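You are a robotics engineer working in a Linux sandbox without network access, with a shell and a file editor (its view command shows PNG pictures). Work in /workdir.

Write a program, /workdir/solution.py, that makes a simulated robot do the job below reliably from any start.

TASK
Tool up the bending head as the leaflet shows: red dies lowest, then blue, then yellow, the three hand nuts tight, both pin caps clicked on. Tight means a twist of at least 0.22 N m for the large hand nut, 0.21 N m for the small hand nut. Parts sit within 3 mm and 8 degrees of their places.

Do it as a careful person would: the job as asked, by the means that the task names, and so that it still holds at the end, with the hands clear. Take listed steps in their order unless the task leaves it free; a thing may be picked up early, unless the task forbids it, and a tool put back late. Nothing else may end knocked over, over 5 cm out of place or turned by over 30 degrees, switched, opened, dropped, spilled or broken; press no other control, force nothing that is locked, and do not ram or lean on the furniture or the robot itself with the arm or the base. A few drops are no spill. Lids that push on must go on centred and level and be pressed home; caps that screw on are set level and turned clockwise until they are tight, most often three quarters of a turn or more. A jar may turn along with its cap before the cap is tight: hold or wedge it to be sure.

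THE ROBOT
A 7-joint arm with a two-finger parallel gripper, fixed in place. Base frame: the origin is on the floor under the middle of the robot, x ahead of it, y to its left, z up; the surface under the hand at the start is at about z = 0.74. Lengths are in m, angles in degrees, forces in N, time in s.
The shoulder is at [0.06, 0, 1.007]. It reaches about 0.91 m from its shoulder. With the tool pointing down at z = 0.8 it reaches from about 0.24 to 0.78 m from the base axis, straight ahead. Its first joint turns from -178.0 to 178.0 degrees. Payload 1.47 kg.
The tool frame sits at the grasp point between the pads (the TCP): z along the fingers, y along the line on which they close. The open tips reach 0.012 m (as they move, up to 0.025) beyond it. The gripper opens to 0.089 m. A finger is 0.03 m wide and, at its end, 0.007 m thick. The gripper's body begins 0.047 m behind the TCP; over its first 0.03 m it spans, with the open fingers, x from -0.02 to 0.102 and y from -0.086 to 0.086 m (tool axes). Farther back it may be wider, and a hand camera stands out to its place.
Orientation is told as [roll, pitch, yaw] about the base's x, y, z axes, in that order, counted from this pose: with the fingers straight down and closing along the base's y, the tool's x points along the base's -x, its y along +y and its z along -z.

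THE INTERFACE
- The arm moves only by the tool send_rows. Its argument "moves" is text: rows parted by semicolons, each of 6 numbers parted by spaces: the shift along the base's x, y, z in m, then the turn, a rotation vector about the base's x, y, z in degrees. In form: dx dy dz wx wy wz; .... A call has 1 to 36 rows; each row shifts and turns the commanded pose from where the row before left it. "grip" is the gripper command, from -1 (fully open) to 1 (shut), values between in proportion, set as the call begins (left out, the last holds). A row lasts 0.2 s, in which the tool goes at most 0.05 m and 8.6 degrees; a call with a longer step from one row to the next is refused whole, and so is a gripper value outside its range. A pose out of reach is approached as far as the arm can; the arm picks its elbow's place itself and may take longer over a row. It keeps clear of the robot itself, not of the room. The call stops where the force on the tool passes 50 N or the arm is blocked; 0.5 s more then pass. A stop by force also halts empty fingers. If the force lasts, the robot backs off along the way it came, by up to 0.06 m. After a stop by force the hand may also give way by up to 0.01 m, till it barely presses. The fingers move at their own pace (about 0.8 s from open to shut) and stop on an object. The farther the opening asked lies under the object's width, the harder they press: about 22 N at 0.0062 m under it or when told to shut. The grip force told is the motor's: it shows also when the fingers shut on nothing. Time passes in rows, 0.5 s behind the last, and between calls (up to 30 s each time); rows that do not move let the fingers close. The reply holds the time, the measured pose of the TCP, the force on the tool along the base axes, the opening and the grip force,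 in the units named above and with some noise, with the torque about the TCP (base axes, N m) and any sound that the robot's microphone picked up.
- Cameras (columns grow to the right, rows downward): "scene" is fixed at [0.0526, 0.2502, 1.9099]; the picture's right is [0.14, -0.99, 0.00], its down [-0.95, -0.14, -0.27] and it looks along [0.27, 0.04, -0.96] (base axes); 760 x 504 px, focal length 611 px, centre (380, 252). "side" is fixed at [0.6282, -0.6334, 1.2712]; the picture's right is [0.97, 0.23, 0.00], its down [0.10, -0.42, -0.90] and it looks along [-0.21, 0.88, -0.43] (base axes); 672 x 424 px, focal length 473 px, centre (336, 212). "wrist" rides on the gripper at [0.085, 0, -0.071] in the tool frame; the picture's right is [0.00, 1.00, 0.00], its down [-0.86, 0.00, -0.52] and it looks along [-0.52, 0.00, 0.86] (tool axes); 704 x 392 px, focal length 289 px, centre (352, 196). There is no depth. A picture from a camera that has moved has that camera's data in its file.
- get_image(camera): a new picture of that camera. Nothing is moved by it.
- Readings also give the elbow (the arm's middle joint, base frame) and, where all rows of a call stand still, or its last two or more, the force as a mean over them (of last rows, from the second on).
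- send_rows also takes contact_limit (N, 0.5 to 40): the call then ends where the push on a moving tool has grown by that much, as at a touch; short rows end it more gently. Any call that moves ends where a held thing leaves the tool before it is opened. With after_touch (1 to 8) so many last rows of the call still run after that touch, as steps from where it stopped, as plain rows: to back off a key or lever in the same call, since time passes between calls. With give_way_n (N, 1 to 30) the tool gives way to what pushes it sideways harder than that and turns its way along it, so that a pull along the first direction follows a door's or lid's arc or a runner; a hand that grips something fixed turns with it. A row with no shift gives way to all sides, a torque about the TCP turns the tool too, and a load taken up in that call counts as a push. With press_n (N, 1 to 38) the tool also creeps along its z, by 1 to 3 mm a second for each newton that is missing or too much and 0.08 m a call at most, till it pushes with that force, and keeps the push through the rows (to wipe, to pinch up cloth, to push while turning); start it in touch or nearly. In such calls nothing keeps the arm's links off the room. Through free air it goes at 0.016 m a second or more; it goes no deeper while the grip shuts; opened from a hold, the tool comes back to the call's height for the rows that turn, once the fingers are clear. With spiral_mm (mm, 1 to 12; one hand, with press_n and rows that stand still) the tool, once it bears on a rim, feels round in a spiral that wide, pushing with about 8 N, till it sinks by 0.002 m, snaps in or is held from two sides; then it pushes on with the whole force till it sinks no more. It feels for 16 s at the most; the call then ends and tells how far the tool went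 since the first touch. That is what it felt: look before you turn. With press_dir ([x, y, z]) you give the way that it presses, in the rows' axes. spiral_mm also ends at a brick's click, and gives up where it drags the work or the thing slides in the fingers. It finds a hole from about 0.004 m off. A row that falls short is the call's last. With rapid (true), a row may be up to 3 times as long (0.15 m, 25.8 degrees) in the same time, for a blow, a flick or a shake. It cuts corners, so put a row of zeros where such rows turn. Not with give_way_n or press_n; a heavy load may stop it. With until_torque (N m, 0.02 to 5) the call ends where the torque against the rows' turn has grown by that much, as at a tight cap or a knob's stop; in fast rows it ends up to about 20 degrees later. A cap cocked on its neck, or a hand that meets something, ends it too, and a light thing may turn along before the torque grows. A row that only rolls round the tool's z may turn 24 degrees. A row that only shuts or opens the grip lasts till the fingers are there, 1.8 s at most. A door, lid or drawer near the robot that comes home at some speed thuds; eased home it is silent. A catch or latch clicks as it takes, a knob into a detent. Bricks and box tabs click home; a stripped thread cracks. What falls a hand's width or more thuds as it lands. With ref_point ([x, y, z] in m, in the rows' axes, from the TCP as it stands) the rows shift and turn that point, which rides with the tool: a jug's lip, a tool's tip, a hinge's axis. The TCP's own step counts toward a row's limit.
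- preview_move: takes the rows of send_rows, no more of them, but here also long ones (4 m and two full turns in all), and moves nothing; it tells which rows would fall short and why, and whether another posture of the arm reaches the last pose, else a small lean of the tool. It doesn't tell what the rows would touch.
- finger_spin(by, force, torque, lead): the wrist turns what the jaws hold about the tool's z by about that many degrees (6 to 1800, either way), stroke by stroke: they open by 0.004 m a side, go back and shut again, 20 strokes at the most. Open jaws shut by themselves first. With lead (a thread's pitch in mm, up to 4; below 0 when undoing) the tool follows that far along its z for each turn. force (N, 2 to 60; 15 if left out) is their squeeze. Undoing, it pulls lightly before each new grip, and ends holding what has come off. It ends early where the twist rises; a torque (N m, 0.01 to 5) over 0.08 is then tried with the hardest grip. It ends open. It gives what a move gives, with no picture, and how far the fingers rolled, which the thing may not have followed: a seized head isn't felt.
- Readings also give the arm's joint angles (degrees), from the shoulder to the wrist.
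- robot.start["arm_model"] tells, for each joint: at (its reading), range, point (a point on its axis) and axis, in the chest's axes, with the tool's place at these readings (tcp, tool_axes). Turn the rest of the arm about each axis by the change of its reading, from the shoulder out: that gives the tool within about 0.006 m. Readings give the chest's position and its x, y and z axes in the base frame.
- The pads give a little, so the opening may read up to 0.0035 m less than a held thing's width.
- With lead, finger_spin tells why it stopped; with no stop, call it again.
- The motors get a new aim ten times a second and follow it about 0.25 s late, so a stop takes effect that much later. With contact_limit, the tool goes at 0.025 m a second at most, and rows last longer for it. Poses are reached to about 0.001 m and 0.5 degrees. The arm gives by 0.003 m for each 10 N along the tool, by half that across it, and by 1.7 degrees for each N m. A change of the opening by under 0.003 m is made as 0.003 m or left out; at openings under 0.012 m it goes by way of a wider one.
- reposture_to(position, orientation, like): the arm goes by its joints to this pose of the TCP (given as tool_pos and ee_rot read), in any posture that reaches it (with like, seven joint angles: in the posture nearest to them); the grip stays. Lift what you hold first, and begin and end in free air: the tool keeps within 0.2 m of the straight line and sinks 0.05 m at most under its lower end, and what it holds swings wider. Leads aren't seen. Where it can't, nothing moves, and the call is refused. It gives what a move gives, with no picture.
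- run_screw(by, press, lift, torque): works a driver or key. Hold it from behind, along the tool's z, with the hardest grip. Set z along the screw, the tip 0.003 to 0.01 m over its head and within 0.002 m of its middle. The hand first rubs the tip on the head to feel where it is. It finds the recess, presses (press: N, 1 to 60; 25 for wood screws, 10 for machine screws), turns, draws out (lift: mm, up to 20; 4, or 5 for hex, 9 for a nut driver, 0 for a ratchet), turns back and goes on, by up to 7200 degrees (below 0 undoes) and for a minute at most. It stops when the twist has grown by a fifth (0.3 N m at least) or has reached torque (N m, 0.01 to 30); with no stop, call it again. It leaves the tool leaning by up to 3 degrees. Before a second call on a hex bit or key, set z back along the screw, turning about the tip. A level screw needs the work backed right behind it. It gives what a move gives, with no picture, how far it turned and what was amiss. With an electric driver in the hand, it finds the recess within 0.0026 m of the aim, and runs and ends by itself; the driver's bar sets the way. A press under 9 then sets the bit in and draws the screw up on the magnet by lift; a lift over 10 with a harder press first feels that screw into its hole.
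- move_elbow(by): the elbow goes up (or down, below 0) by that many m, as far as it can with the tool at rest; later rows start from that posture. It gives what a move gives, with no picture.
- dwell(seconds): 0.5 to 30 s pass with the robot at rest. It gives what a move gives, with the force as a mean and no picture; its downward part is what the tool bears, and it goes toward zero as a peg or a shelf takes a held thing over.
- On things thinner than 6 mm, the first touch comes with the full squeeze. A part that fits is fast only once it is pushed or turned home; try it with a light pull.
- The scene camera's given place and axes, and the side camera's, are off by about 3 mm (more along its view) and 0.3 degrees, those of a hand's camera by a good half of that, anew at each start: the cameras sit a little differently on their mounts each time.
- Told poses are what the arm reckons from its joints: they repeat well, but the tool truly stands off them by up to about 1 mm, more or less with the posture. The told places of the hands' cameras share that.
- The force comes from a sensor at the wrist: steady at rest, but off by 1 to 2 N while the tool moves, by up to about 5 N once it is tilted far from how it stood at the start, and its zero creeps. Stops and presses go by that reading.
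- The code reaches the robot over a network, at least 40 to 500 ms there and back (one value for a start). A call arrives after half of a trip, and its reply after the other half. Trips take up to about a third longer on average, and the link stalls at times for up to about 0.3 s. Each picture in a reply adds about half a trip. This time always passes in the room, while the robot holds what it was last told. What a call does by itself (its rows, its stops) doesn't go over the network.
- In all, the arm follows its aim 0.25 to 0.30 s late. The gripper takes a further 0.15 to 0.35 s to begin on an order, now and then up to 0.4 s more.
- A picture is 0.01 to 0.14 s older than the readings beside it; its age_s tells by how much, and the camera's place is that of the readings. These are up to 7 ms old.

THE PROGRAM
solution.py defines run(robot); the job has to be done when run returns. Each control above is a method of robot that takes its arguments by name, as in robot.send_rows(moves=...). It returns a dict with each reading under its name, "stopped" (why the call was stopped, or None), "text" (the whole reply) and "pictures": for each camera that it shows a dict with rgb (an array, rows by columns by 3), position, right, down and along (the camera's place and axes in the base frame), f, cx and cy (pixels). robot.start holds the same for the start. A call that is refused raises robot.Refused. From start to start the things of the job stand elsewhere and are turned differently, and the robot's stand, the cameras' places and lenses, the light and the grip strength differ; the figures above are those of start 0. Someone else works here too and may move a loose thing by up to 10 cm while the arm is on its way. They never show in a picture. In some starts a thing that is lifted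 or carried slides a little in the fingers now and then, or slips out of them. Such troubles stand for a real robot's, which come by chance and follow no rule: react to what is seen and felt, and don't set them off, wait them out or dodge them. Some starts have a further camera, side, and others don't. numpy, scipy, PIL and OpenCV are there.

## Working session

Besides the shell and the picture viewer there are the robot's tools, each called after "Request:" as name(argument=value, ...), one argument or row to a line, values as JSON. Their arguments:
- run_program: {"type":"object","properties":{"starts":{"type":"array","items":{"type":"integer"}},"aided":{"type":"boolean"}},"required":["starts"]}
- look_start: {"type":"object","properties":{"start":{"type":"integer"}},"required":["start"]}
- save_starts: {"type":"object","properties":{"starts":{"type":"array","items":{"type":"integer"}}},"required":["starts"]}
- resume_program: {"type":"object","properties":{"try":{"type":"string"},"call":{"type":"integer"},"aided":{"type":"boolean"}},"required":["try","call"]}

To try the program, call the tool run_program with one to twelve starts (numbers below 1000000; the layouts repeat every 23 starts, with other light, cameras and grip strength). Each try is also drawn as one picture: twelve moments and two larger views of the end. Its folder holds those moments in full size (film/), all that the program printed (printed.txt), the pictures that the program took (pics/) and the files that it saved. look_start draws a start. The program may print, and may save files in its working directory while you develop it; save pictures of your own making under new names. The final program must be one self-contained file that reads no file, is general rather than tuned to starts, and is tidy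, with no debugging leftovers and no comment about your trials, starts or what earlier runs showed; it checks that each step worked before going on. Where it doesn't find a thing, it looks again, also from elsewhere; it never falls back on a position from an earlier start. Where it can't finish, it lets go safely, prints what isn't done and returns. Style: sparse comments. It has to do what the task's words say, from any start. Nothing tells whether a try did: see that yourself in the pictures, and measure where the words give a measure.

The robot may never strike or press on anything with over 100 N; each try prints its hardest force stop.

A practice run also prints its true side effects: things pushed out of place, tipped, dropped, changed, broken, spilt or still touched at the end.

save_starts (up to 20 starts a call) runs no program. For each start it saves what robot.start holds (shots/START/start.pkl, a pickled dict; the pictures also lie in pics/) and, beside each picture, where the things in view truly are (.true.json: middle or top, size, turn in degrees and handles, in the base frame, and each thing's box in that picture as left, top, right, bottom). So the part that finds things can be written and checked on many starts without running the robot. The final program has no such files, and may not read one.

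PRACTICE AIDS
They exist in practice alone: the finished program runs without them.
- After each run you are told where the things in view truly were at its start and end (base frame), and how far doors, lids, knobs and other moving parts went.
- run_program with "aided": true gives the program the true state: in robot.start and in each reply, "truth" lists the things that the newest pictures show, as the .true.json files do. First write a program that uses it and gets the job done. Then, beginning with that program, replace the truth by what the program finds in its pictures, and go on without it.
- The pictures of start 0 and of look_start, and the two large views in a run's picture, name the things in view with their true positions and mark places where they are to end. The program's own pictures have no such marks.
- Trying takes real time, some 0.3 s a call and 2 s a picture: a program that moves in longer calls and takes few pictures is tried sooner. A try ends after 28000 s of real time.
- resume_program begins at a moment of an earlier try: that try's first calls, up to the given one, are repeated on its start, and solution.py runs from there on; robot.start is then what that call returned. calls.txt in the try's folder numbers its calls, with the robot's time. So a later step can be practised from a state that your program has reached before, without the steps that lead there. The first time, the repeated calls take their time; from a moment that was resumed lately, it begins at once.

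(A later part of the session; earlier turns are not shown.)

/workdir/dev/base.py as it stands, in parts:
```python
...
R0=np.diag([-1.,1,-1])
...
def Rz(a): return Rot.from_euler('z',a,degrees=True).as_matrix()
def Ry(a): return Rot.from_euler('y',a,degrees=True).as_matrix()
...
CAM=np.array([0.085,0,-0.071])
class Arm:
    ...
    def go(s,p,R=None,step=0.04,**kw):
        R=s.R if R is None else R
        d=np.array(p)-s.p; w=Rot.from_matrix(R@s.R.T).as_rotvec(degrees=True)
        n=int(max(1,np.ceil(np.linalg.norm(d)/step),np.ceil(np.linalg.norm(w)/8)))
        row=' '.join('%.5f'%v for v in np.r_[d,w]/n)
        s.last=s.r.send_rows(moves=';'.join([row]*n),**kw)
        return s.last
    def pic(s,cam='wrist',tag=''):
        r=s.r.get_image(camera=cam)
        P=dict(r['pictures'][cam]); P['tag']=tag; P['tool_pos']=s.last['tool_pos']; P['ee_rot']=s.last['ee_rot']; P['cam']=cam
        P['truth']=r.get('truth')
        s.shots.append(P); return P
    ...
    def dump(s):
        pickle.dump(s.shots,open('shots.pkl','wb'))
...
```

Request:
run_program(
  starts=[0],
  aided=true,
)

```text
start 0: the program ran to its end; ended at 30 s after 30 calls; force stops 0; side effects: none; picture: runs/003_start0/film.png
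truly, at the start (base frame, m): large bend die middle [0.464, 0.505, 0.755], turned -35.0 degrees; medium bend die middle [0.013, 0.585, 0.753], turned 1.0 degrees; small bend die middle [0.346, 0.527, 0.751], turned -122.0 degrees; large clamp die middle [0.282, 0.664, 0.755], turned 48.0 degrees; medium clamp die middle [0.26, 0.432, 0.753], turned -52.0 degrees; small clamp die middle [0.12, 0.369, 0.751], turned -108.0 degrees; large wiper die middle [0.602, -0.074, 0.755], turned -85.0 degrees; medium wiper die middle [0.514, 0.233, 0.753], turned 47.0 degrees; small wiper die middle [0.487, -0.014, 0.751], turned -15.0 degrees; large pressure die middle [0.608, 0.095, 0.755], turned 20.0 degrees; medium pressure die middle [0.73, 0.168, 0.753], turned -155.0 degrees; small pressure die middle [0.736, 0.007, 0.751], turned -55.0 degrees; drive pin middle [0.165, 0.68, 0.799], turned 61.0 degrees; tie bar middle [0.651, 0.277, 0.748], turned -4.0 degrees; small hand nut middle [0.249, 0.339, 0.754], turned -64.0 degrees; large hand nut middle [0.189, 0.283, 0.754], turned -129.0 degrees
truly, at the end (base frame, m): large bend die middle [0.464, 0.505, 0.755], turned -35.0 degrees; medium bend die middle [0.013, 0.585, 0.753], turned 1.0 degrees; small bend die middle [0.346, 0.527, 0.751], turned -122.0 degrees; large clamp die middle [0.282, 0.664, 0.755], turned 48.0 degrees; medium clamp die middle [0.26, 0.432, 0.753], turned -52.0 degrees; small clamp die middle [0.12, 0.369, 0.751], turned -108.0 degrees; large wiper die middle [0.602, -0.074, 0.755], turned -85.0 degrees; medium wiper die middle [0.514, 0.233, 0.753], turned 47.0 degrees; small wiper die middle [0.487, -0.014, 0.751], turned -15.0 degrees; large pressure die middle [0.608, 0.095, 0.755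], turned 20.0 degrees; medium pressure die middle [0.73, 0.168, 0.753], turned -155.0 degrees; small pressure die middle [0.736, 0.007, 0.751], turned -55.0 degrees; drive pin middle [0.165, 0.68, 0.799], turned 61.0 degrees; tie bar middle [0.651, 0.277, 0.748], turned -4.0 degrees; small hand nut middle [0.249, 0.339, 0.754], turned -64.0 degrees; large hand nut middle [0.189, 0.283, 0.754], turned -129.0 degrees
74, 0.77]}, {'name': 'medium pressure die', 'centre': [0.73, 0.168, 0.753], 'size': [0.09, 0.032, 0.026], 'yaw': -155.0, 'tilt': 0, 'foot_top_z': [0.74, 0.766]}, {'name': 'small pressure die', 'centre': [0.736, 0.007, 0.751], 'size': [0.09, 0.032, 0.022], 'yaw': -55.0, 'tilt': 0, 'foot_top_z': [0.74, 0.762]}, {'name': 'drive pin', 'centre': [0.165, 0.68, 0.799], 'size': [0.018, 0.018, 0.108], 'yaw': 61.0, 'tilt': 0, 'foot_top_z': [0.745, 0.853]}, {'name': 'tie bar', 'centre': [0.651, 0.277, 0.748], 'size': [0.123, 0.028, 0.016], 'yaw': -4.0, 'tilt': 0, 'foot_top_z': [0.74, 0.756]}, {'name': 'small hand nut', 'centre': [0.249, 0.339, 0.754], 'size': [0.028, 0.026, 0.027], 'yaw': -64.0, 'tilt': 0, 'foot_top_z': [0.74, 0.767]}, {'name': 'large hand nut', 'centre': [0.189, 0.283, 0.754], 'size': [0.04, 0.037, 0.027], 'yaw': -129.0, 'tilt': 0, 'foot_top_z': [0.74, 0.767]}]
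time: 3.0
tool_pos: [0.4004, 0.2997, 1.1]
ee_rot: [-0.2, 0.0, 41.0]
ft_force: [0.1, -0.1, 0.1]
torque: [0.01, 0.02, 0.0]
gripper_width: 0.0887
grasp_force: 0.1
joint angles: [129.9, -24.6, -71.4, 99.2, -23.4, 89.2, -160.5]
elbow: [0.167, -0.05, 1.2802]
joints allow a turn about the tool's z of: [350.0, -40.0]
chest position: [-0.0001, -0.0001, 1.0072]
chest axes: [[1.0, 0.0, 0.0], [0.0, 1.0, 0.0], [0.0, 0.0, 1.0]]
leaf [-0.0016  0.0002  0.0008] [172.3, -34.8, -114.1, 101.0, -57.8, 38.8, -138.3] None
leaf [-0.0246 -0.1346 -0.0072] [175.3, -62.3, -92.1, 88.7, -85.6, 65.0, -132.7] None
leaf [-0.1636  0.0298 -0.0064] [175.4, -62.5, -92.3, 87.8, -85.4, 64.9, -133.7] None
leaf [ 0.0134 -0.108   0.0616] [175.4, -62.5, -92.3, 87.9, -85.4, 64.9, -133.6] None
leaf [-0.0361  0.0148  0.017 ] [175.3, -73.3, -91.4, 76.0, -89.2, 67.0, -146.7] None
leaf [-0.0256  0.0304  0.0559] [175.1, -73.5, -91.6, 75.7, -88.9, 67.0, -147.1] None
leaf [ 0.0863 -0.0974  0.056 ] [175.1, -73.5, -91.6, 75.7, -88.9, 67.0, -147.1] None
head [ 0.0004  0.     -0.0001] [147.6, -66.9, -73.7, 116.8, -62.1, 93.4, -132.6] None
head [-0.0096  0.0034 -0.0003] [161.0, -99.4, -56.0, 112.0, -86.2, 124.5, -175.5] None
head [-0.0432 -0.0255 -0.0003] [161.1, -99.2, -56.1, 112.0, -86.1, 124.5, -175.4] None
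head [-0.01    0.0037 -0.0004] [161.1, -99.2, -56.1, 112.0, -86.1, 124.5, -175.4] None
head [ 0.0002  0.0005 -0.    ] [163.0, -85.6, -65.8, 110.3, -76.6, 110.6, -64.1] None
head [-0.0225 -0.0031 -0.0004] [175.5, -65.2, -89.9, 77.2, -50.2, 110.5, -123.8] None
head [-0.0001 -0.0008  0.001 ] [96.0, -90.2, -66.6, 176.4, -98.9, 68.3, -122.4] None
```

```bash
cd /workdir; ls runs/003_start0 runs/003_start0/*/; head -c 300 runs/003_start0/printed.txt; cat runs/003_start0/calls.txt | cut -c1-200 | head
```

```text
runs/003_start0:
calls.txt
film
film.png
pics
printed.txt
shots.pkl
solution.py

runs/003_start0/film/:
00_0s.png
01_0s.png
02_6s.png
03_6s.png
04_12s.png
05_12s.png
06_17s.png
07_17s.png
08_25s.png
09_25s.png
10_30s.png
11_30s.png

runs/003_start0/pics/:
000_scene.json
000_scene.png
000_side.json
000_side.png
000_wrist.json
000_wrist.png
004_wrist.json
004_wrist.png
006_wrist.json
006_wrist.png
008_wrist.json
008_wrist.png
010_wrist.json
010_wrist.png
012_wrist.json
012_wrist.png
015_wrist.json
015_wrist.png
017_wrist.json
017_wrist.png
021_wrist.json
021_wrist.png
023_wrist.json
023_wrist.png
025_wrist.json
025_wrist.png
027_wrist.json
027_wrist.png
030_wrist.json
030_wrist.png
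032_wrist.json
032_wrist.png
034_wrist.json
034_wrist.png
/workdir/runs/003_start0 True
[{'name': 'large bend die', 'centre': [0.464, 0.505, 0.755], 'size': [0.056, 0.072, 0.03], 'yaw': -35.0, 'tilt': 0, 'foot_top_z': [0.74, 0.77]}, {'name': 'medium bend die', 'centre': [0.013, 0.585, 0.753], 'size': [0.056, 0.072, 0.026], 'yaw': 1.0, 'tilt': 0, 'foot_top_1 3.0 s send_rows
2 5.8 s send_rows
3 5.9 s get_image
4 7.2 s send_rows
5 7.3 s get_image
6 8.2 s send_rows
7 8.4 s get_image
8 9.3 s send_rows
9 9.4 s get_image
10 10.7 s send_rows
```

View /workdir/runs/003_start0/film.png

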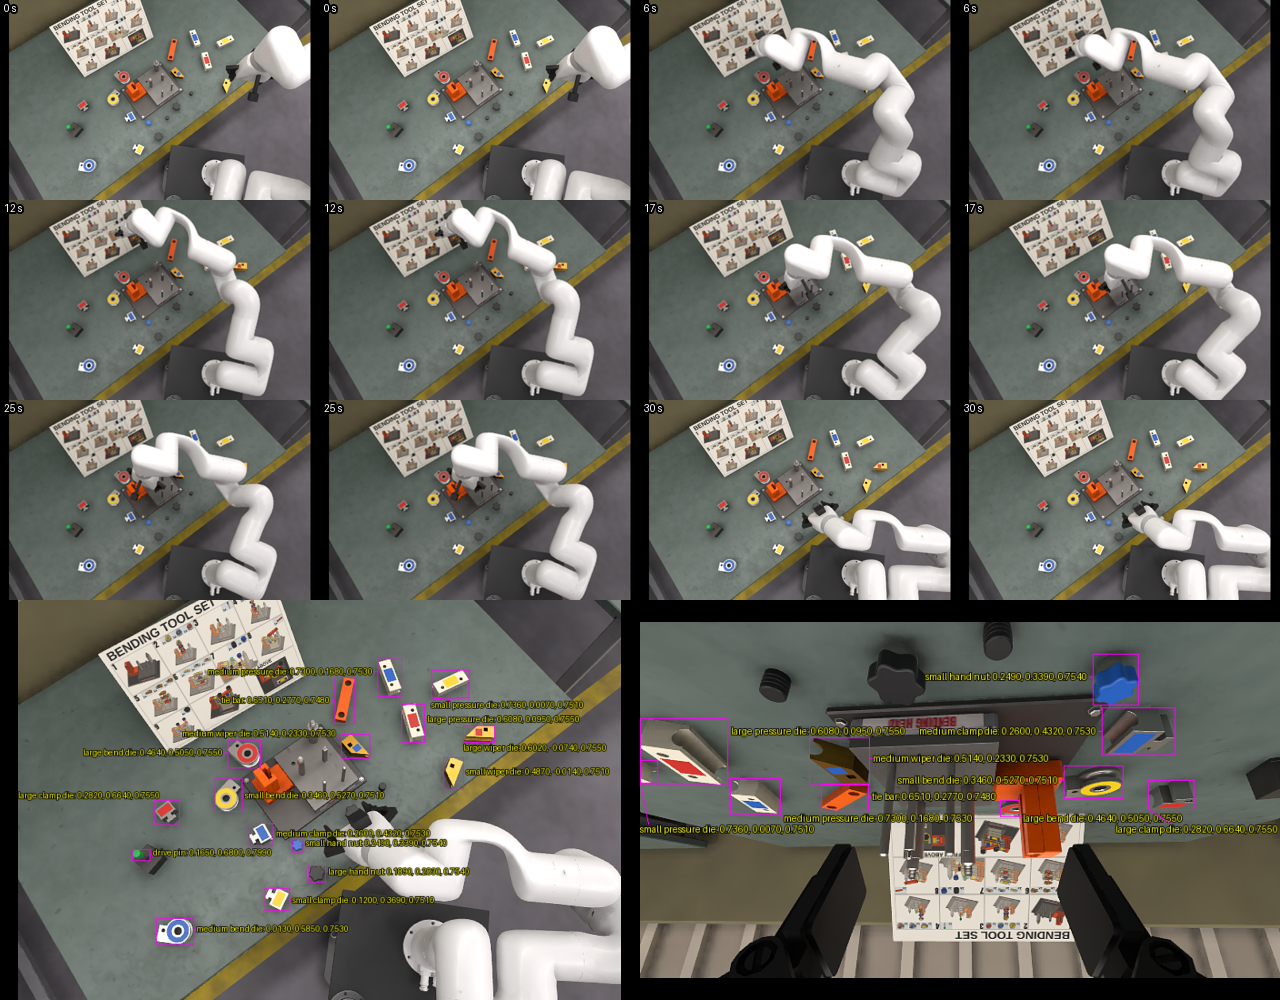

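```bash
cd /workdir; python3 -c "
import cv2,numpy as np,pickle
S=pickle.load(open('runs/003_start0/shots.pkl','rb'))
ims=[cv2.cvtColor(s['rgb'],cv2.COLOR_RGB2BGR)[::-1,::-1] for s in S]
cv2.imwrite('tmp/a.png',np.vstack([np.hstack(ims[i:i+2]) for i in (0,2,4)]))
cv2.imwrite('tmp/b.png',np.vstack([np.hstack(ims[i:i+2]) for i in (6,8,10,12)]))
"
```

```text
(no output)
```

View /workdir/tmp/a.png

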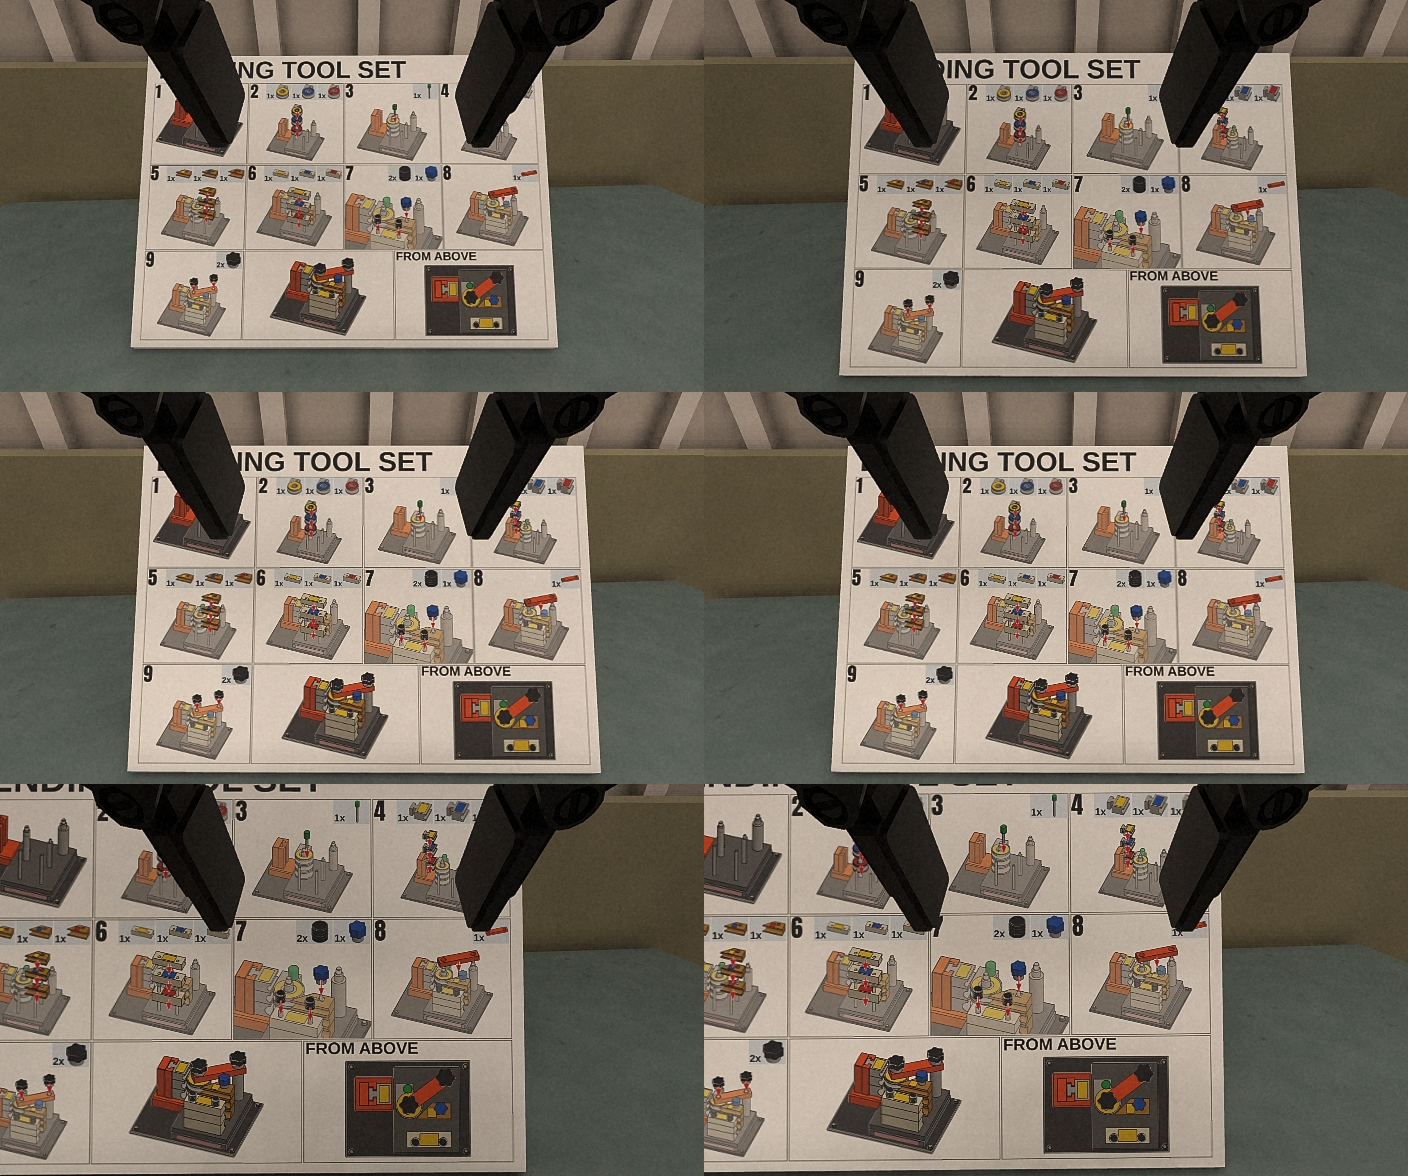

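View /workdir/tmp/b.png

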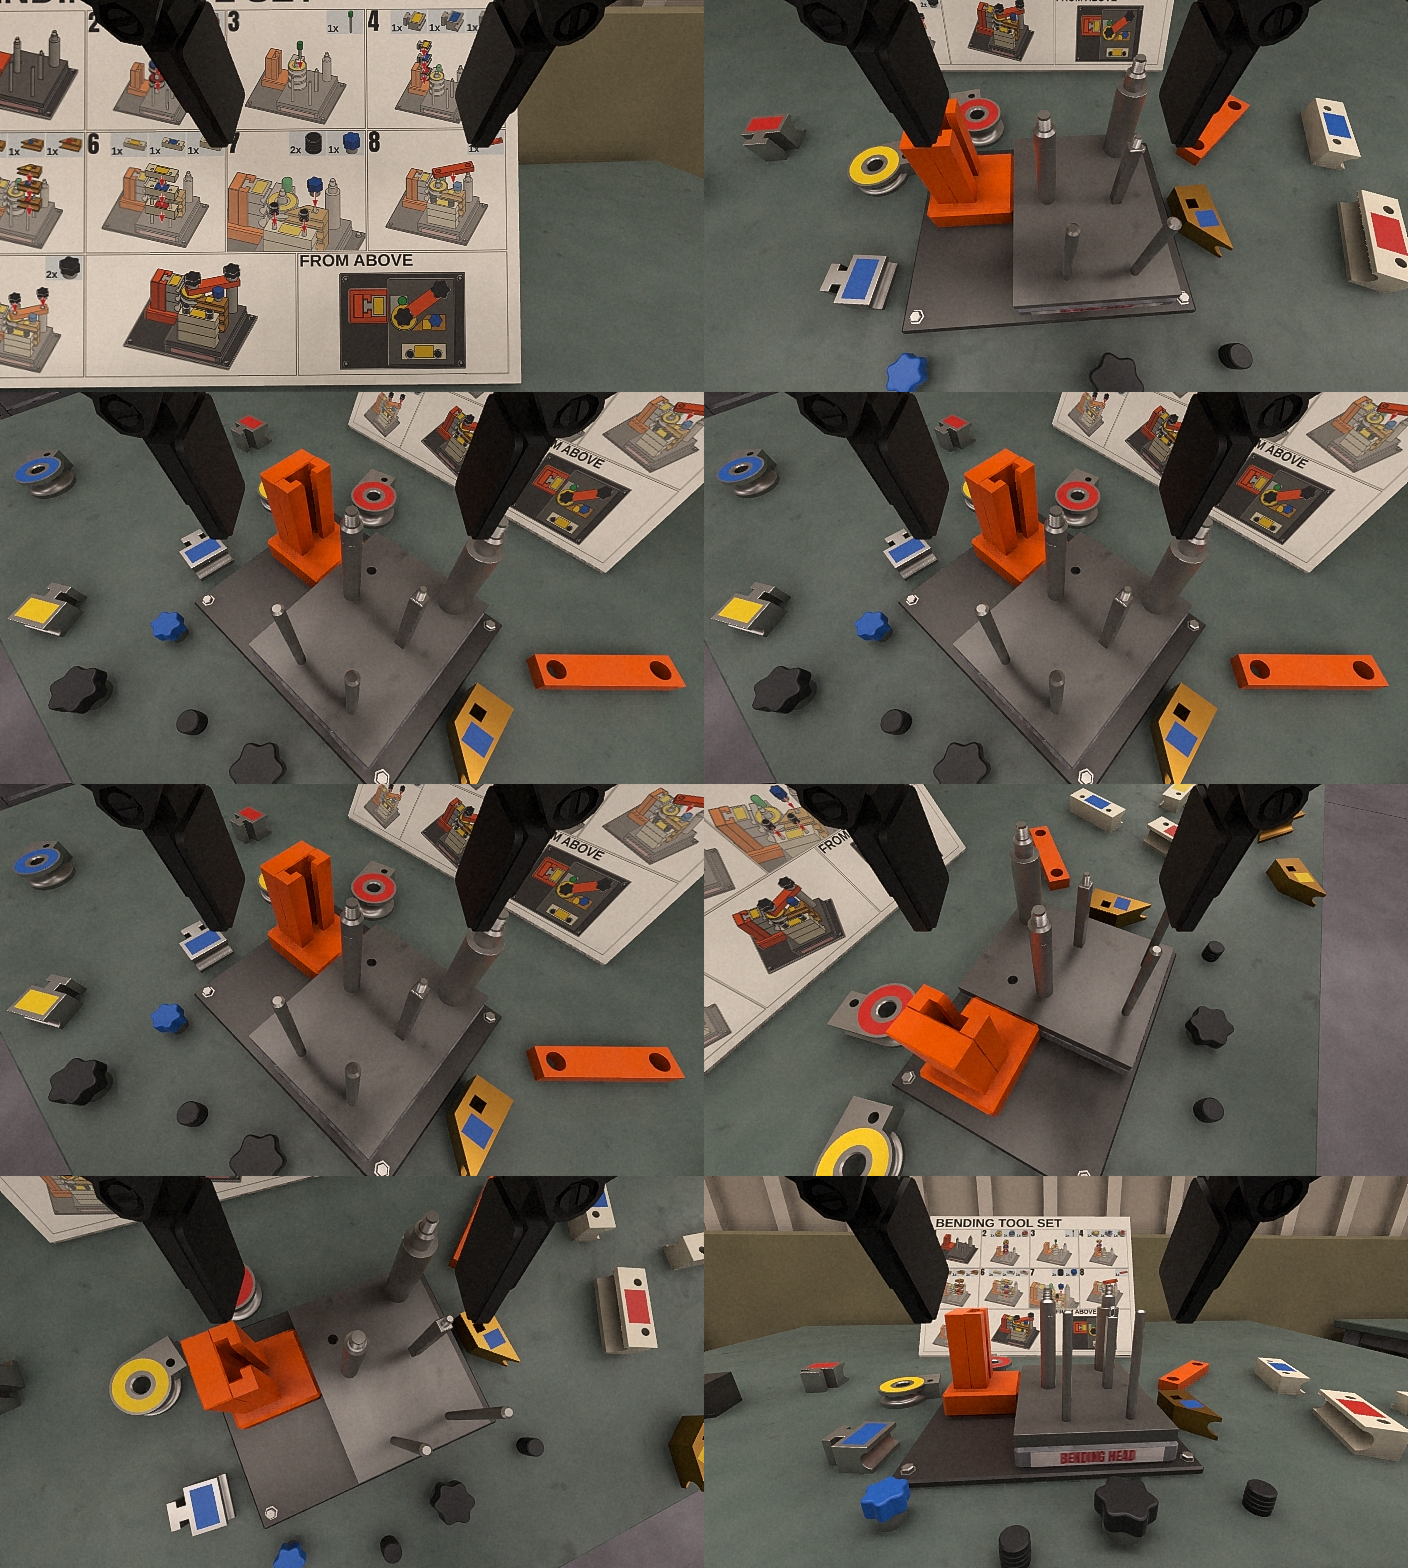

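```bash
cd /workdir; python3 -c "
import json,glob,pickle,numpy as np
for s in range(23):
    T={}
    for f in glob.glob(f'shots/{s}/pics/*.true.json'):
        for t in json.load(open(f))['things']:
            T[t['name']]=t
    r={n:np.hypot(t['centre'][0]-0.06,t['centre'][1]) for n,t in T.items()}
    o=sorted(r,key=lambda n:-r[n])
    print(s,'; '.join('%s %.3f'%(n,r[n]) for n in o if r[n]>0.69),'| min %.3f'%min(r.values()))
"
python3 -c "
import cv2,numpy as np
for k in range(2):
    ims=[cv2.imread(f'shots/{s}/pics/000_scene.png') for s in range(8+8*k,min(23,16+8*k))]
    ims=[cv2.resize(i,(600,398),interpolation=cv2.INTER_AREA) for i in ims]
    while len(ims)<9: ims.append(ims[0]*0)
    cv2.imwrite(f'tmp/m{k}.png',np.vstack([np.hstack(ims[i:i+3]) for i in (0,3,6)]))
"
```

```text
0 large clamp die 0.700; medium pressure die 0.691 | min 0.311
1 small clamp die 0.816; small bend die 0.729; medium clamp die 0.702; drive pin 0.694 | min 0.389
2 large pressure die 0.820; medium pressure die 0.760; small bend die 0.745; tie bar 0.729; medium bend die 0.713 | min 0.445
3 medium pressure die 0.752; medium clamp die 0.721 | min 0.373
4 tie bar 0.869; medium pressure die 0.785; small pressure die 0.739; large wiper die 0.733; large pressure die 0.714; medium clamp die 0.704 | min 0.418
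5 medium pressure die 0.799; large pressure die 0.751; small pressure die 0.738; tie bar 0.720 | min 0.316
6 large bend die 0.758; tie bar 0.714 | min 0.359
7 small pressure die 0.855; medium wiper die 0.709; large clamp die 0.705; tie bar 0.700 | min 0.348
8 medium pressure die 0.781; small bend die 0.749; tie bar 0.728; medium clamp die 0.708 | min 0.332
9 drive pin 0.783; large clamp die 0.753; tie bar 0.732; small hand nut 0.720; small pressure die 0.709; small bend die 0.700 | min 0.362
10 tie bar 0.798; small pressure die 0.762; small bend die 0.746; large clamp die 0.740; medium wiper die 0.731; large bend die 0.691 | min 0.390
11 large clamp die 0.837; small clamp die 0.790; small bend die 0.707 | min 0.210
12 medium pressure die 0.764; medium wiper die 0.734; medium clamp die 0.728 | min 0.306
13 large wiper die 0.866; tie bar 0.817; medium pressure die 0.781; medium clamp die 0.762; small pressure die 0.710; large bend die 0.693 | min 0.337
14 large clamp die 0.725 | min 0.247
15 drive pin 0.750; tie bar 0.724; small bend die 0.713 | min 0.295
16 medium wiper die 0.820; small clamp die 0.774; large wiper die 0.772; small pressure die 0.709; small bend die 0.693 | min 0.373
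17 small pressure die 0.813; large wiper die 0.759 | min 0.326
18 small pressure die 0.782; medium clamp die 0.770; small clamp die 0.713; small hand nut 0.712 | min 0.415
19 tie bar 0.786; large clamp die 0.754; large hand nut 0.751; medium wiper die 0.717; large wiper die 0.693 | min 0.378
20 medium clamp die 0.781; drive pin 0.772; small clamp die 0.725; medium wiper die 0.712; small bend die 0.706 | min 0.374
21 medium pressure die 0.781; tie bar 0.692 | min 0.265
22 tie bar 0.737; small bend die 0.709; large hand nut 0.694 | min 0.420
```

View /workdir/tmp/m0.png

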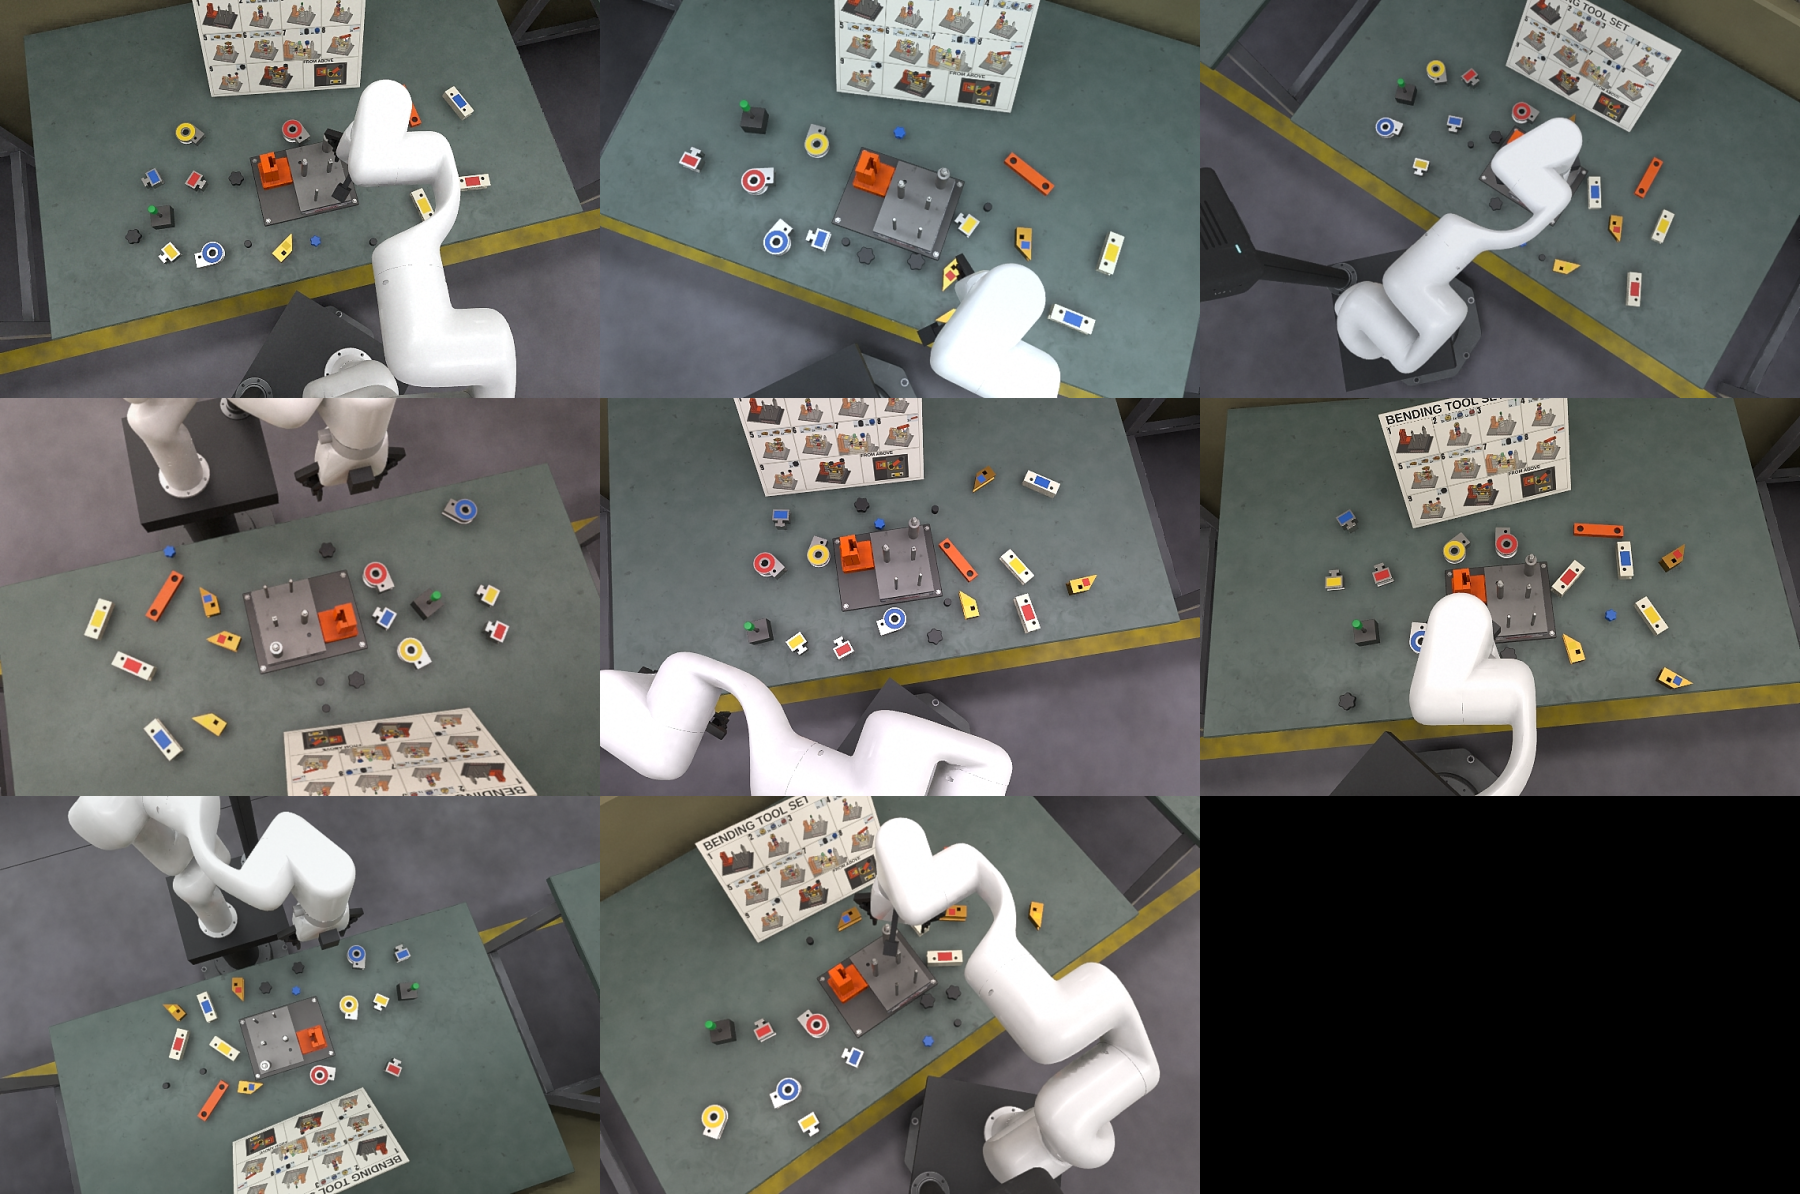

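View /workdir/tmp/m1.png

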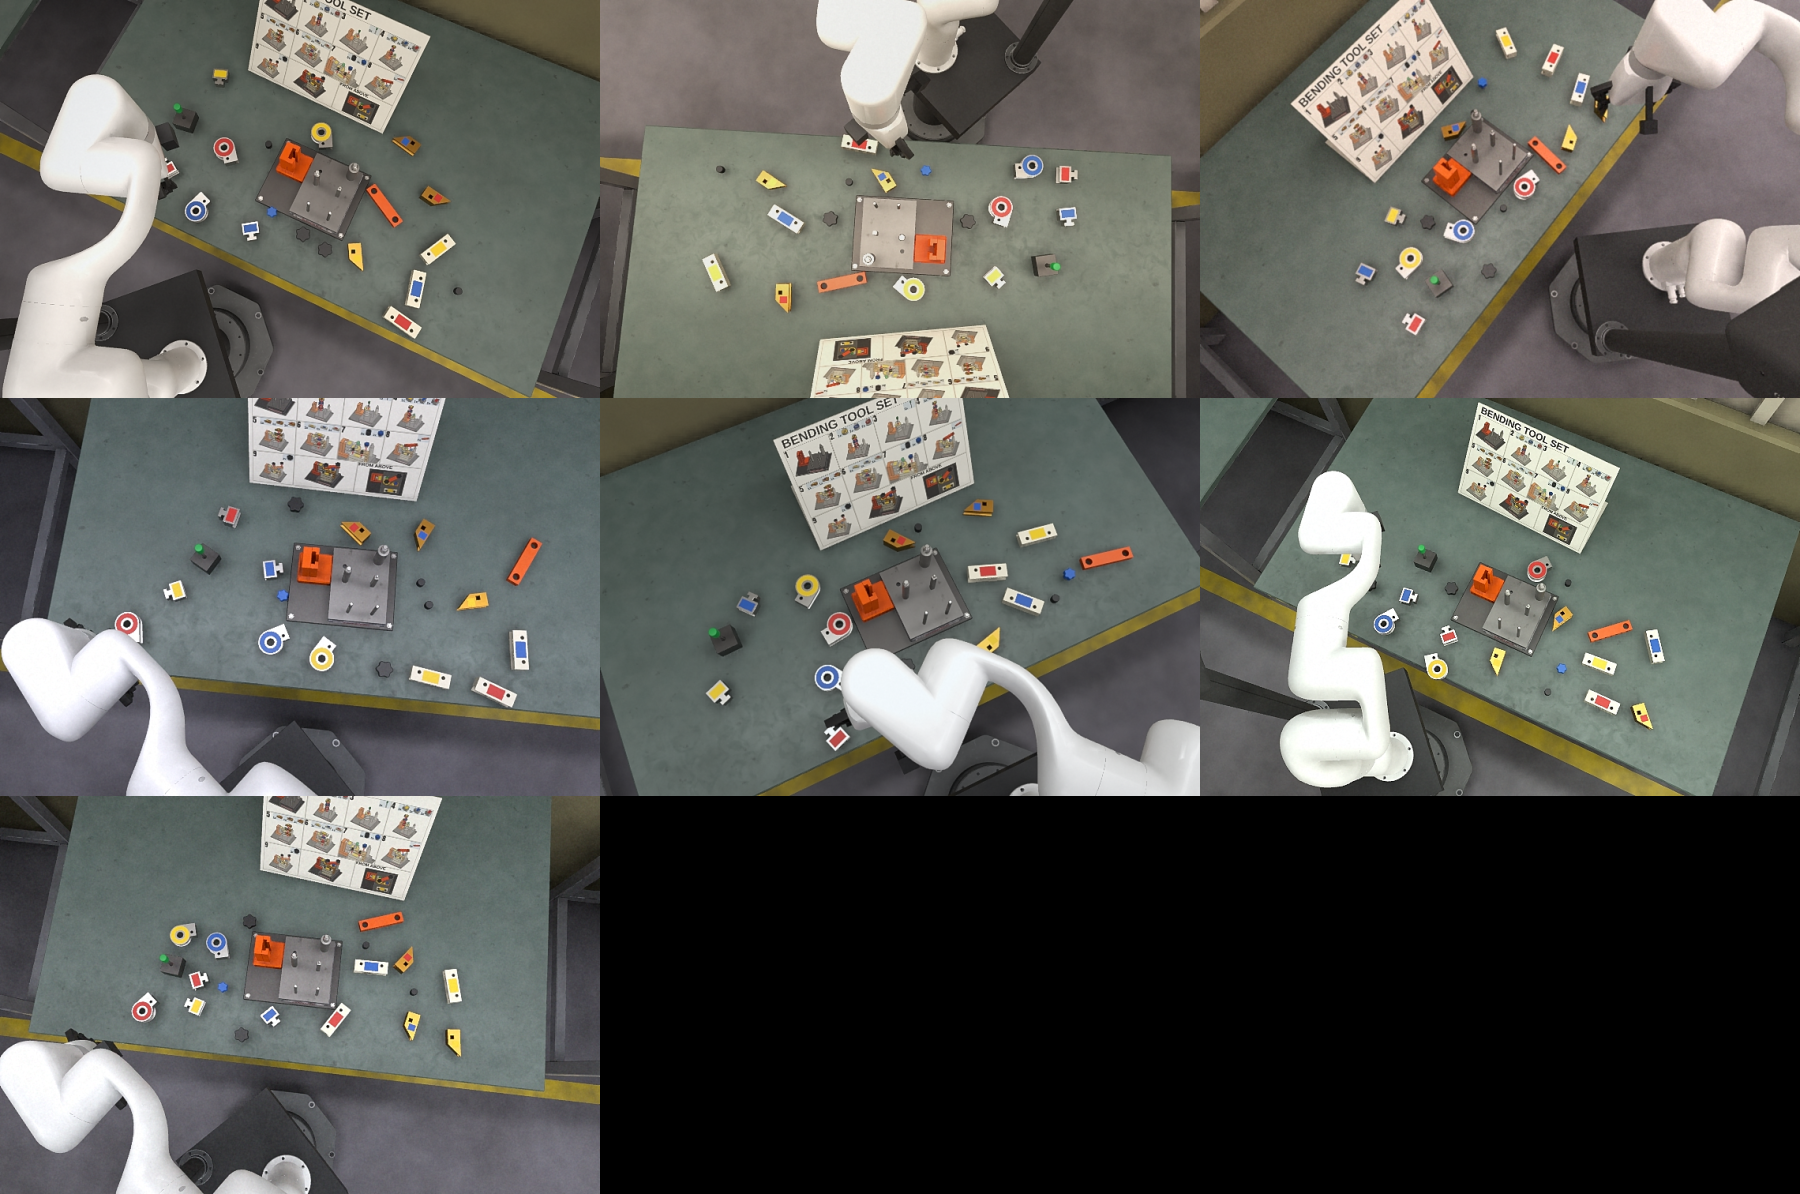

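```bash
cd /workdir; cat >> dev/base.py <<'EOF'
class Kin:
    def __init__(s,st):
        m=st['arm_model']; s.q0=np.array(m['at']); s.pt=np.array(m['point'])+st['chest position']; s.ax=np.array(m['axis'])
        s.ax/=np.linalg.norm(s.ax,axis=1)[:,None]
        s.tcp=np.array(m['tcp'])+st['chest position']; s.T=np.array(m['tool_axes']).T; s.lim=np.array(m['range'])
    def fk(s,q):
        R=np.eye(3); t=np.zeros(3); A=[];P=[]
        for i in range(7):
            a=R@s.ax[i]; p=R@s.pt[i]+t; A.append(a);P.append(p)
            Q=cv2.Rodrigues(a*np.radians(q[i]-s.q0[i]))[0]
            R=Q@R; t=Q@(t-p)+p
        return R@s.tcp+t,R@s.T,np.array(A),np.array(P)
    def ik(s,p,R):
        az=np.degrees(np.arctan2(p[1],p[0]-0.06)); yaw=np.degrees(np.arctan2(-R[0,1],R[1,1]))
        q=np.array([az,20,0,80,0,80,(az-yaw)%360-180.])
        for it in range(80):
            x,Q,A,P=s.fk(q)
            e=np.r_[p-x,0.3*cv2.Rodrigues(R@Q.T)[0].ravel()]
            J=np.vstack([np.cross(A,x-P).T,0.3*A.T]); J[:,2]=0
            if np.abs(e).max()<1e-4: break
            dq=np.degrees(J.T@np.linalg.solve(J@J.T+1e-4*np.eye(6),e))
            q=np.clip(q+dq*min(1,20/np.abs(dq).max()),s.lim[:,0]+2,s.lim[:,1]-2)
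        return q,np.abs(e).max()
def euler(R): return Rot.from_matrix(R@R0).as_euler('xyz',degrees=True)
def jump(a,K,p,R):
    q,e=K.ik(np.array(p),R)
    if e>1e-3: print('no ik',p,e); return False
    try: a.last=a.r.reposture_to(position=[float(v) for v in p],orientation=[float(v) for v in euler(R)],like=[float(v) for v in q])
    except a.r.Refused as ex: print('refused',ex); return False
    return True
def view_pose(target,dist,az,tilt):
    R=Rz(az)@Ry(-(tilt-31.1))@R0
    return np.array(target)-dist*(R@np.array([-0.5168,0,0.8561]))-R@CAM,R
EOF
cat > solution.py <<'EOF'
import sys; sys.path.insert(0,'/workdir/dev')
from base import *
def run(robot):
    a=Arm(robot); K=Kin(robot.start)
    def look(t,d,az,tilt,tag,up=None):
        p,R=view_pose(t,d,az,tilt)
        q,e=K.ik(p,R)
        if e>1e-3 or abs(q[6])>160: print('skip',tag,az,tilt); return
        top=max(0.98,p[2])
        if a.p[2]<top-0.005: a.go([a.p[0],a.p[1],top])
        if not jump(a,K,[p[0],p[1],top],R): return
        a.go(p,R)
        print(tag,az,tilt,np.round(a.p-p,4),np.round(a.last['ee_rot']-euler(R),2),a.last['joint angles'],np.round(q),a.last['stopped'],a.last['ft_force'],a.last['time'])
        a.pic('wrist',tag)
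    H=np.array([0.435,0.335,0.83]); az=221
    for d in (-135,-90,-45,0,45,90,135):
        look(H,0.20,az+d,31.1,'head')
    print(a.last['text'])
    for d in (-135,-90,0,90,135):
        look(H+[0,0,.01],0.21,az+d,62,'head')
    for d in (-90,0,90):
        look(H+[0,0,0.05],0.16,az+d,5,'head')
    T={t['name']:t for t in robot.start['truth']}
    T['cap']={'centre':[0.42,0.155,0.75],'yaw':0}
    for n in ['medium bend die','small clamp die','small wiper die','large pressure die','tie bar','drive pin','small hand nut','large hand nut','cap']:
        c=np.array(T[n]['centre']); b=np.degrees(np.arctan2(c[1],c[0]-.06))+180
        dist=0.2 if n=='drive pin' else 0.15
        look(c,dist,b,10,n)
        for d in (-120,0,120): look(c,dist,b+d,35,n)
    a.dump()
EOF
```

```text
(no output)
```

Request:
run_program(
  starts=[0],
  aided=true,
)

```text
start 0: the program ran to its end; ended at 303 s after 191 calls; force stops 0; side effects: none; picture: runs/004_start0/film.png
truly, at the start (base frame, m): large bend die middle [0.464, 0.505, 0.755], turned -35.0 degrees; medium bend die middle [0.013, 0.585, 0.753], turned 1.0 degrees; small bend die middle [0.346, 0.527, 0.751], turned -122.0 degrees; large clamp die middle [0.282, 0.664, 0.755], turned 48.0 degrees; medium clamp die middle [0.26, 0.432, 0.753], turned -52.0 degrees; small clamp die middle [0.12, 0.369, 0.751], turned -108.0 degrees; large wiper die middle [0.602, -0.074, 0.755], turned -85.0 degrees; medium wiper die middle [0.514, 0.233, 0.753], turned 47.0 degrees; small wiper die middle [0.487, -0.014, 0.751], turned -15.0 degrees; large pressure die middle [0.608, 0.095, 0.755], turned 20.0 degrees; medium pressure die middle [0.73, 0.168, 0.753], turned -155.0 degrees; small pressure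 die middle [0.736, 0.007, 0.751], turned -55.0 degrees; drive pin middle [0.165, 0.68, 0.799], turned 61.0 degrees; tie bar middle [0.651, 0.277, 0.748], turned -4.0 degrees; small hand nut middle [0.249, 0.339, 0.754], turned -64.0 degrees; large hand nut middle [0.189, 0.283, 0.754], turned -129.0 degrees
truly, at the end (base frame, m): large bend die middle [0.464, 0.505, 0.755], turned -35.0 degrees; medium bend die middle [0.013, 0.585, 0.753], turned 1.0 degrees; small bend die middle [0.346, 0.527, 0.751], turned -122.0 degrees; large clamp die middle [0.282, 0.664, 0.755], turned 48.0 degrees; medium clamp die middle [0.26, 0.432, 0.753], turned -52.0 degrees; small clamp die middle [0.12, 0.369, 0.751], turned -108.0 degrees; large wiper die middle [0.602, -0.074, 0.755], turned -85.0 degrees; medium wiper die middle [0.514, 0.233, 0.753], turned 47.0 degrees; small wiper die middle [0.487, -0.014, 0.751], turned -15.0 degrees; large pressure die middle [0.608, 0.095, 0.755], turned 20.0 degrees; medium pressure die middle [0.73, 0.168, 0.753], turned -155.0 degrees; small pressure die middle [0.736, 0.007, 0.751], turned -55.0 degrees; drive pin middle [0.165, 0.68, 0.799], turned 61.0 degrees; tie bar middle [0.651, 0.277, 0.748], turned -4.0 degrees; small hand nut middle [0.249, 0.339, 0.754], turned -64.0 degrees; large hand nut middle [0.189, 0.283, 0.754], turned -129.0 degrees
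21826138628 35 [-0.0004 -0.0001  0.0007] [-0.1   0.1   0.08] [79.4, 44.5, -1.8, 64.2, 4.9, 69.5, 115.2] [ 78.  45.   0.  64.   4.  69. 116.] None [-0.2, -0.4, 0.4] 218.8
skip drive pin 261.2221826138628 35
drive pin 381.2221826138628 35 [0.0002 0.0004 0.0005] [-0.1  -0.3  -0.02] [83.6, 44.6, 1.2, 64.2, -4.9, 69.5, -115.1] [  84.   45.    0.   64.   -4.   69. -116.] None [-0.7, -0.1, 0.5] 226.9
small hand nut 240.8593662666057 10 [-0.0011 -0.0004  0.0002] [-0.1  -0.1  -0.16] [60.1, -7.9, 2.0, 168.2, 4.3, -1.3, -2.9] [ 61.  -8.   0. 168.   0.  -2.  -0.] None [-0.2, 0.1, -0.2] 234.6
small hand nut 120.85936626660569 35 [ 0.0003 -0.0008 -0.0005] [ 0.1  -0.1  -0.06] [58.1, 0.2, 2.0, 146.6, 6.7, 31.5, 113.6] [ 60.   0.   0. 147.   7.  31. 114.] None [-0.2, -0.5, 0.6] 241.3
small hand nut 240.8593662666057 35 [0.0001 0.0002 0.0002] [ 0.   -0.    0.04] [57.8, 2.3, 3.1, 142.3, -0.3, 39.3, 0.2] [ 61.   2.   0. 142.  -0.  39.   0.] None [-0.4, 0.0, 0.6] 247.9
small hand nut 360.85936626660566 35 [-0.0003  0.     -0.0004] [-0.2  -0.    0.04] [61.7, 0.3, -0.2, 146.4, -6.7, 31.8, -113.7] [  61.    0.    0.  147.   -7.   31. -114.] None [0.1, 0.1, -0.1] 254.5
skip large hand nut 245.49505984664512 10
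large hand nut 125.49505984664512 35 [ 0.0004  0.0002 -0.0004] [0.1 0.3 0. ] [60.3, -13.7, 4.9, 161.3, 8.5, 31.0, 112.4] [ 65. -14.   0. 162.   7.  31. 114.] None [0.1, -0.1, 0.4] 263.6
large hand nut 245.49505984664512 35 [ 0.0003 -0.0001  0.0003] [-0.1 -0.5 -0.1] [62.6, -11.2, 2.9, 157.2, 1.1, 38.4, -0.8] [ 65. -11.   0. 158.  -0.  38.   0.] None [-0.3, -0.2, 0.3] 270.1
large hand nut 365.4950598466451 35 [-0.0006 -0.0008  0.0001] [-0.3  0.3 -0.1] [65.7, -13.9, 0.6, 161.5, -6.2, 31.1, -113.8] [  66.  -14.    0.  162.   -7.   31. -114.] None [-0.2, 0.0, -0.3] 276.7
cap 203.2945632538944 10 [-0.0005  0.0005  0.0001] [ 0.1  -0.    0.21] [22.5, -6.0, 1.2, 167.4, 1.1, -2.6, -0.8] [ 23.  -6.   0. 167.  -0.  -3.   0.] None [-1.0, 0.0, 0.3] 283.3
cap 83.29456325389441 35 [-0.     -0.0002 -0.0003] [ 0.2  -0.   -0.09] [21.5, 1.5, 1.1, 145.8, 6.7, 31.1, 113.7] [ 23.   2.   0. 146.   7.  31. 114.] None [0.2, -0.3, 0.1] 289.9
cap 203.2945632538944 35 [ 0.0005 -0.0004  0.0006] [ 0.   -0.1  -0.39] [24.2, 3.6, -1.0, 141.5, 0.2, 39.0, 0.1] [ 23.   4.   0. 142.   0.  39.   0.] None [-0.1, -0.4, 0.7] 296.5
cap 323.2945632538944 35 [-0.0001 -0.001   0.0009] [-0.1  -0.    0.01] [26.0, 1.2, -2.2, 145.9, -6.6, 31.2, -113.8] [  24.    1.    0.  146.   -7.   31. -114.] None [0.0, -0.6, 0.5] 303.1
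```

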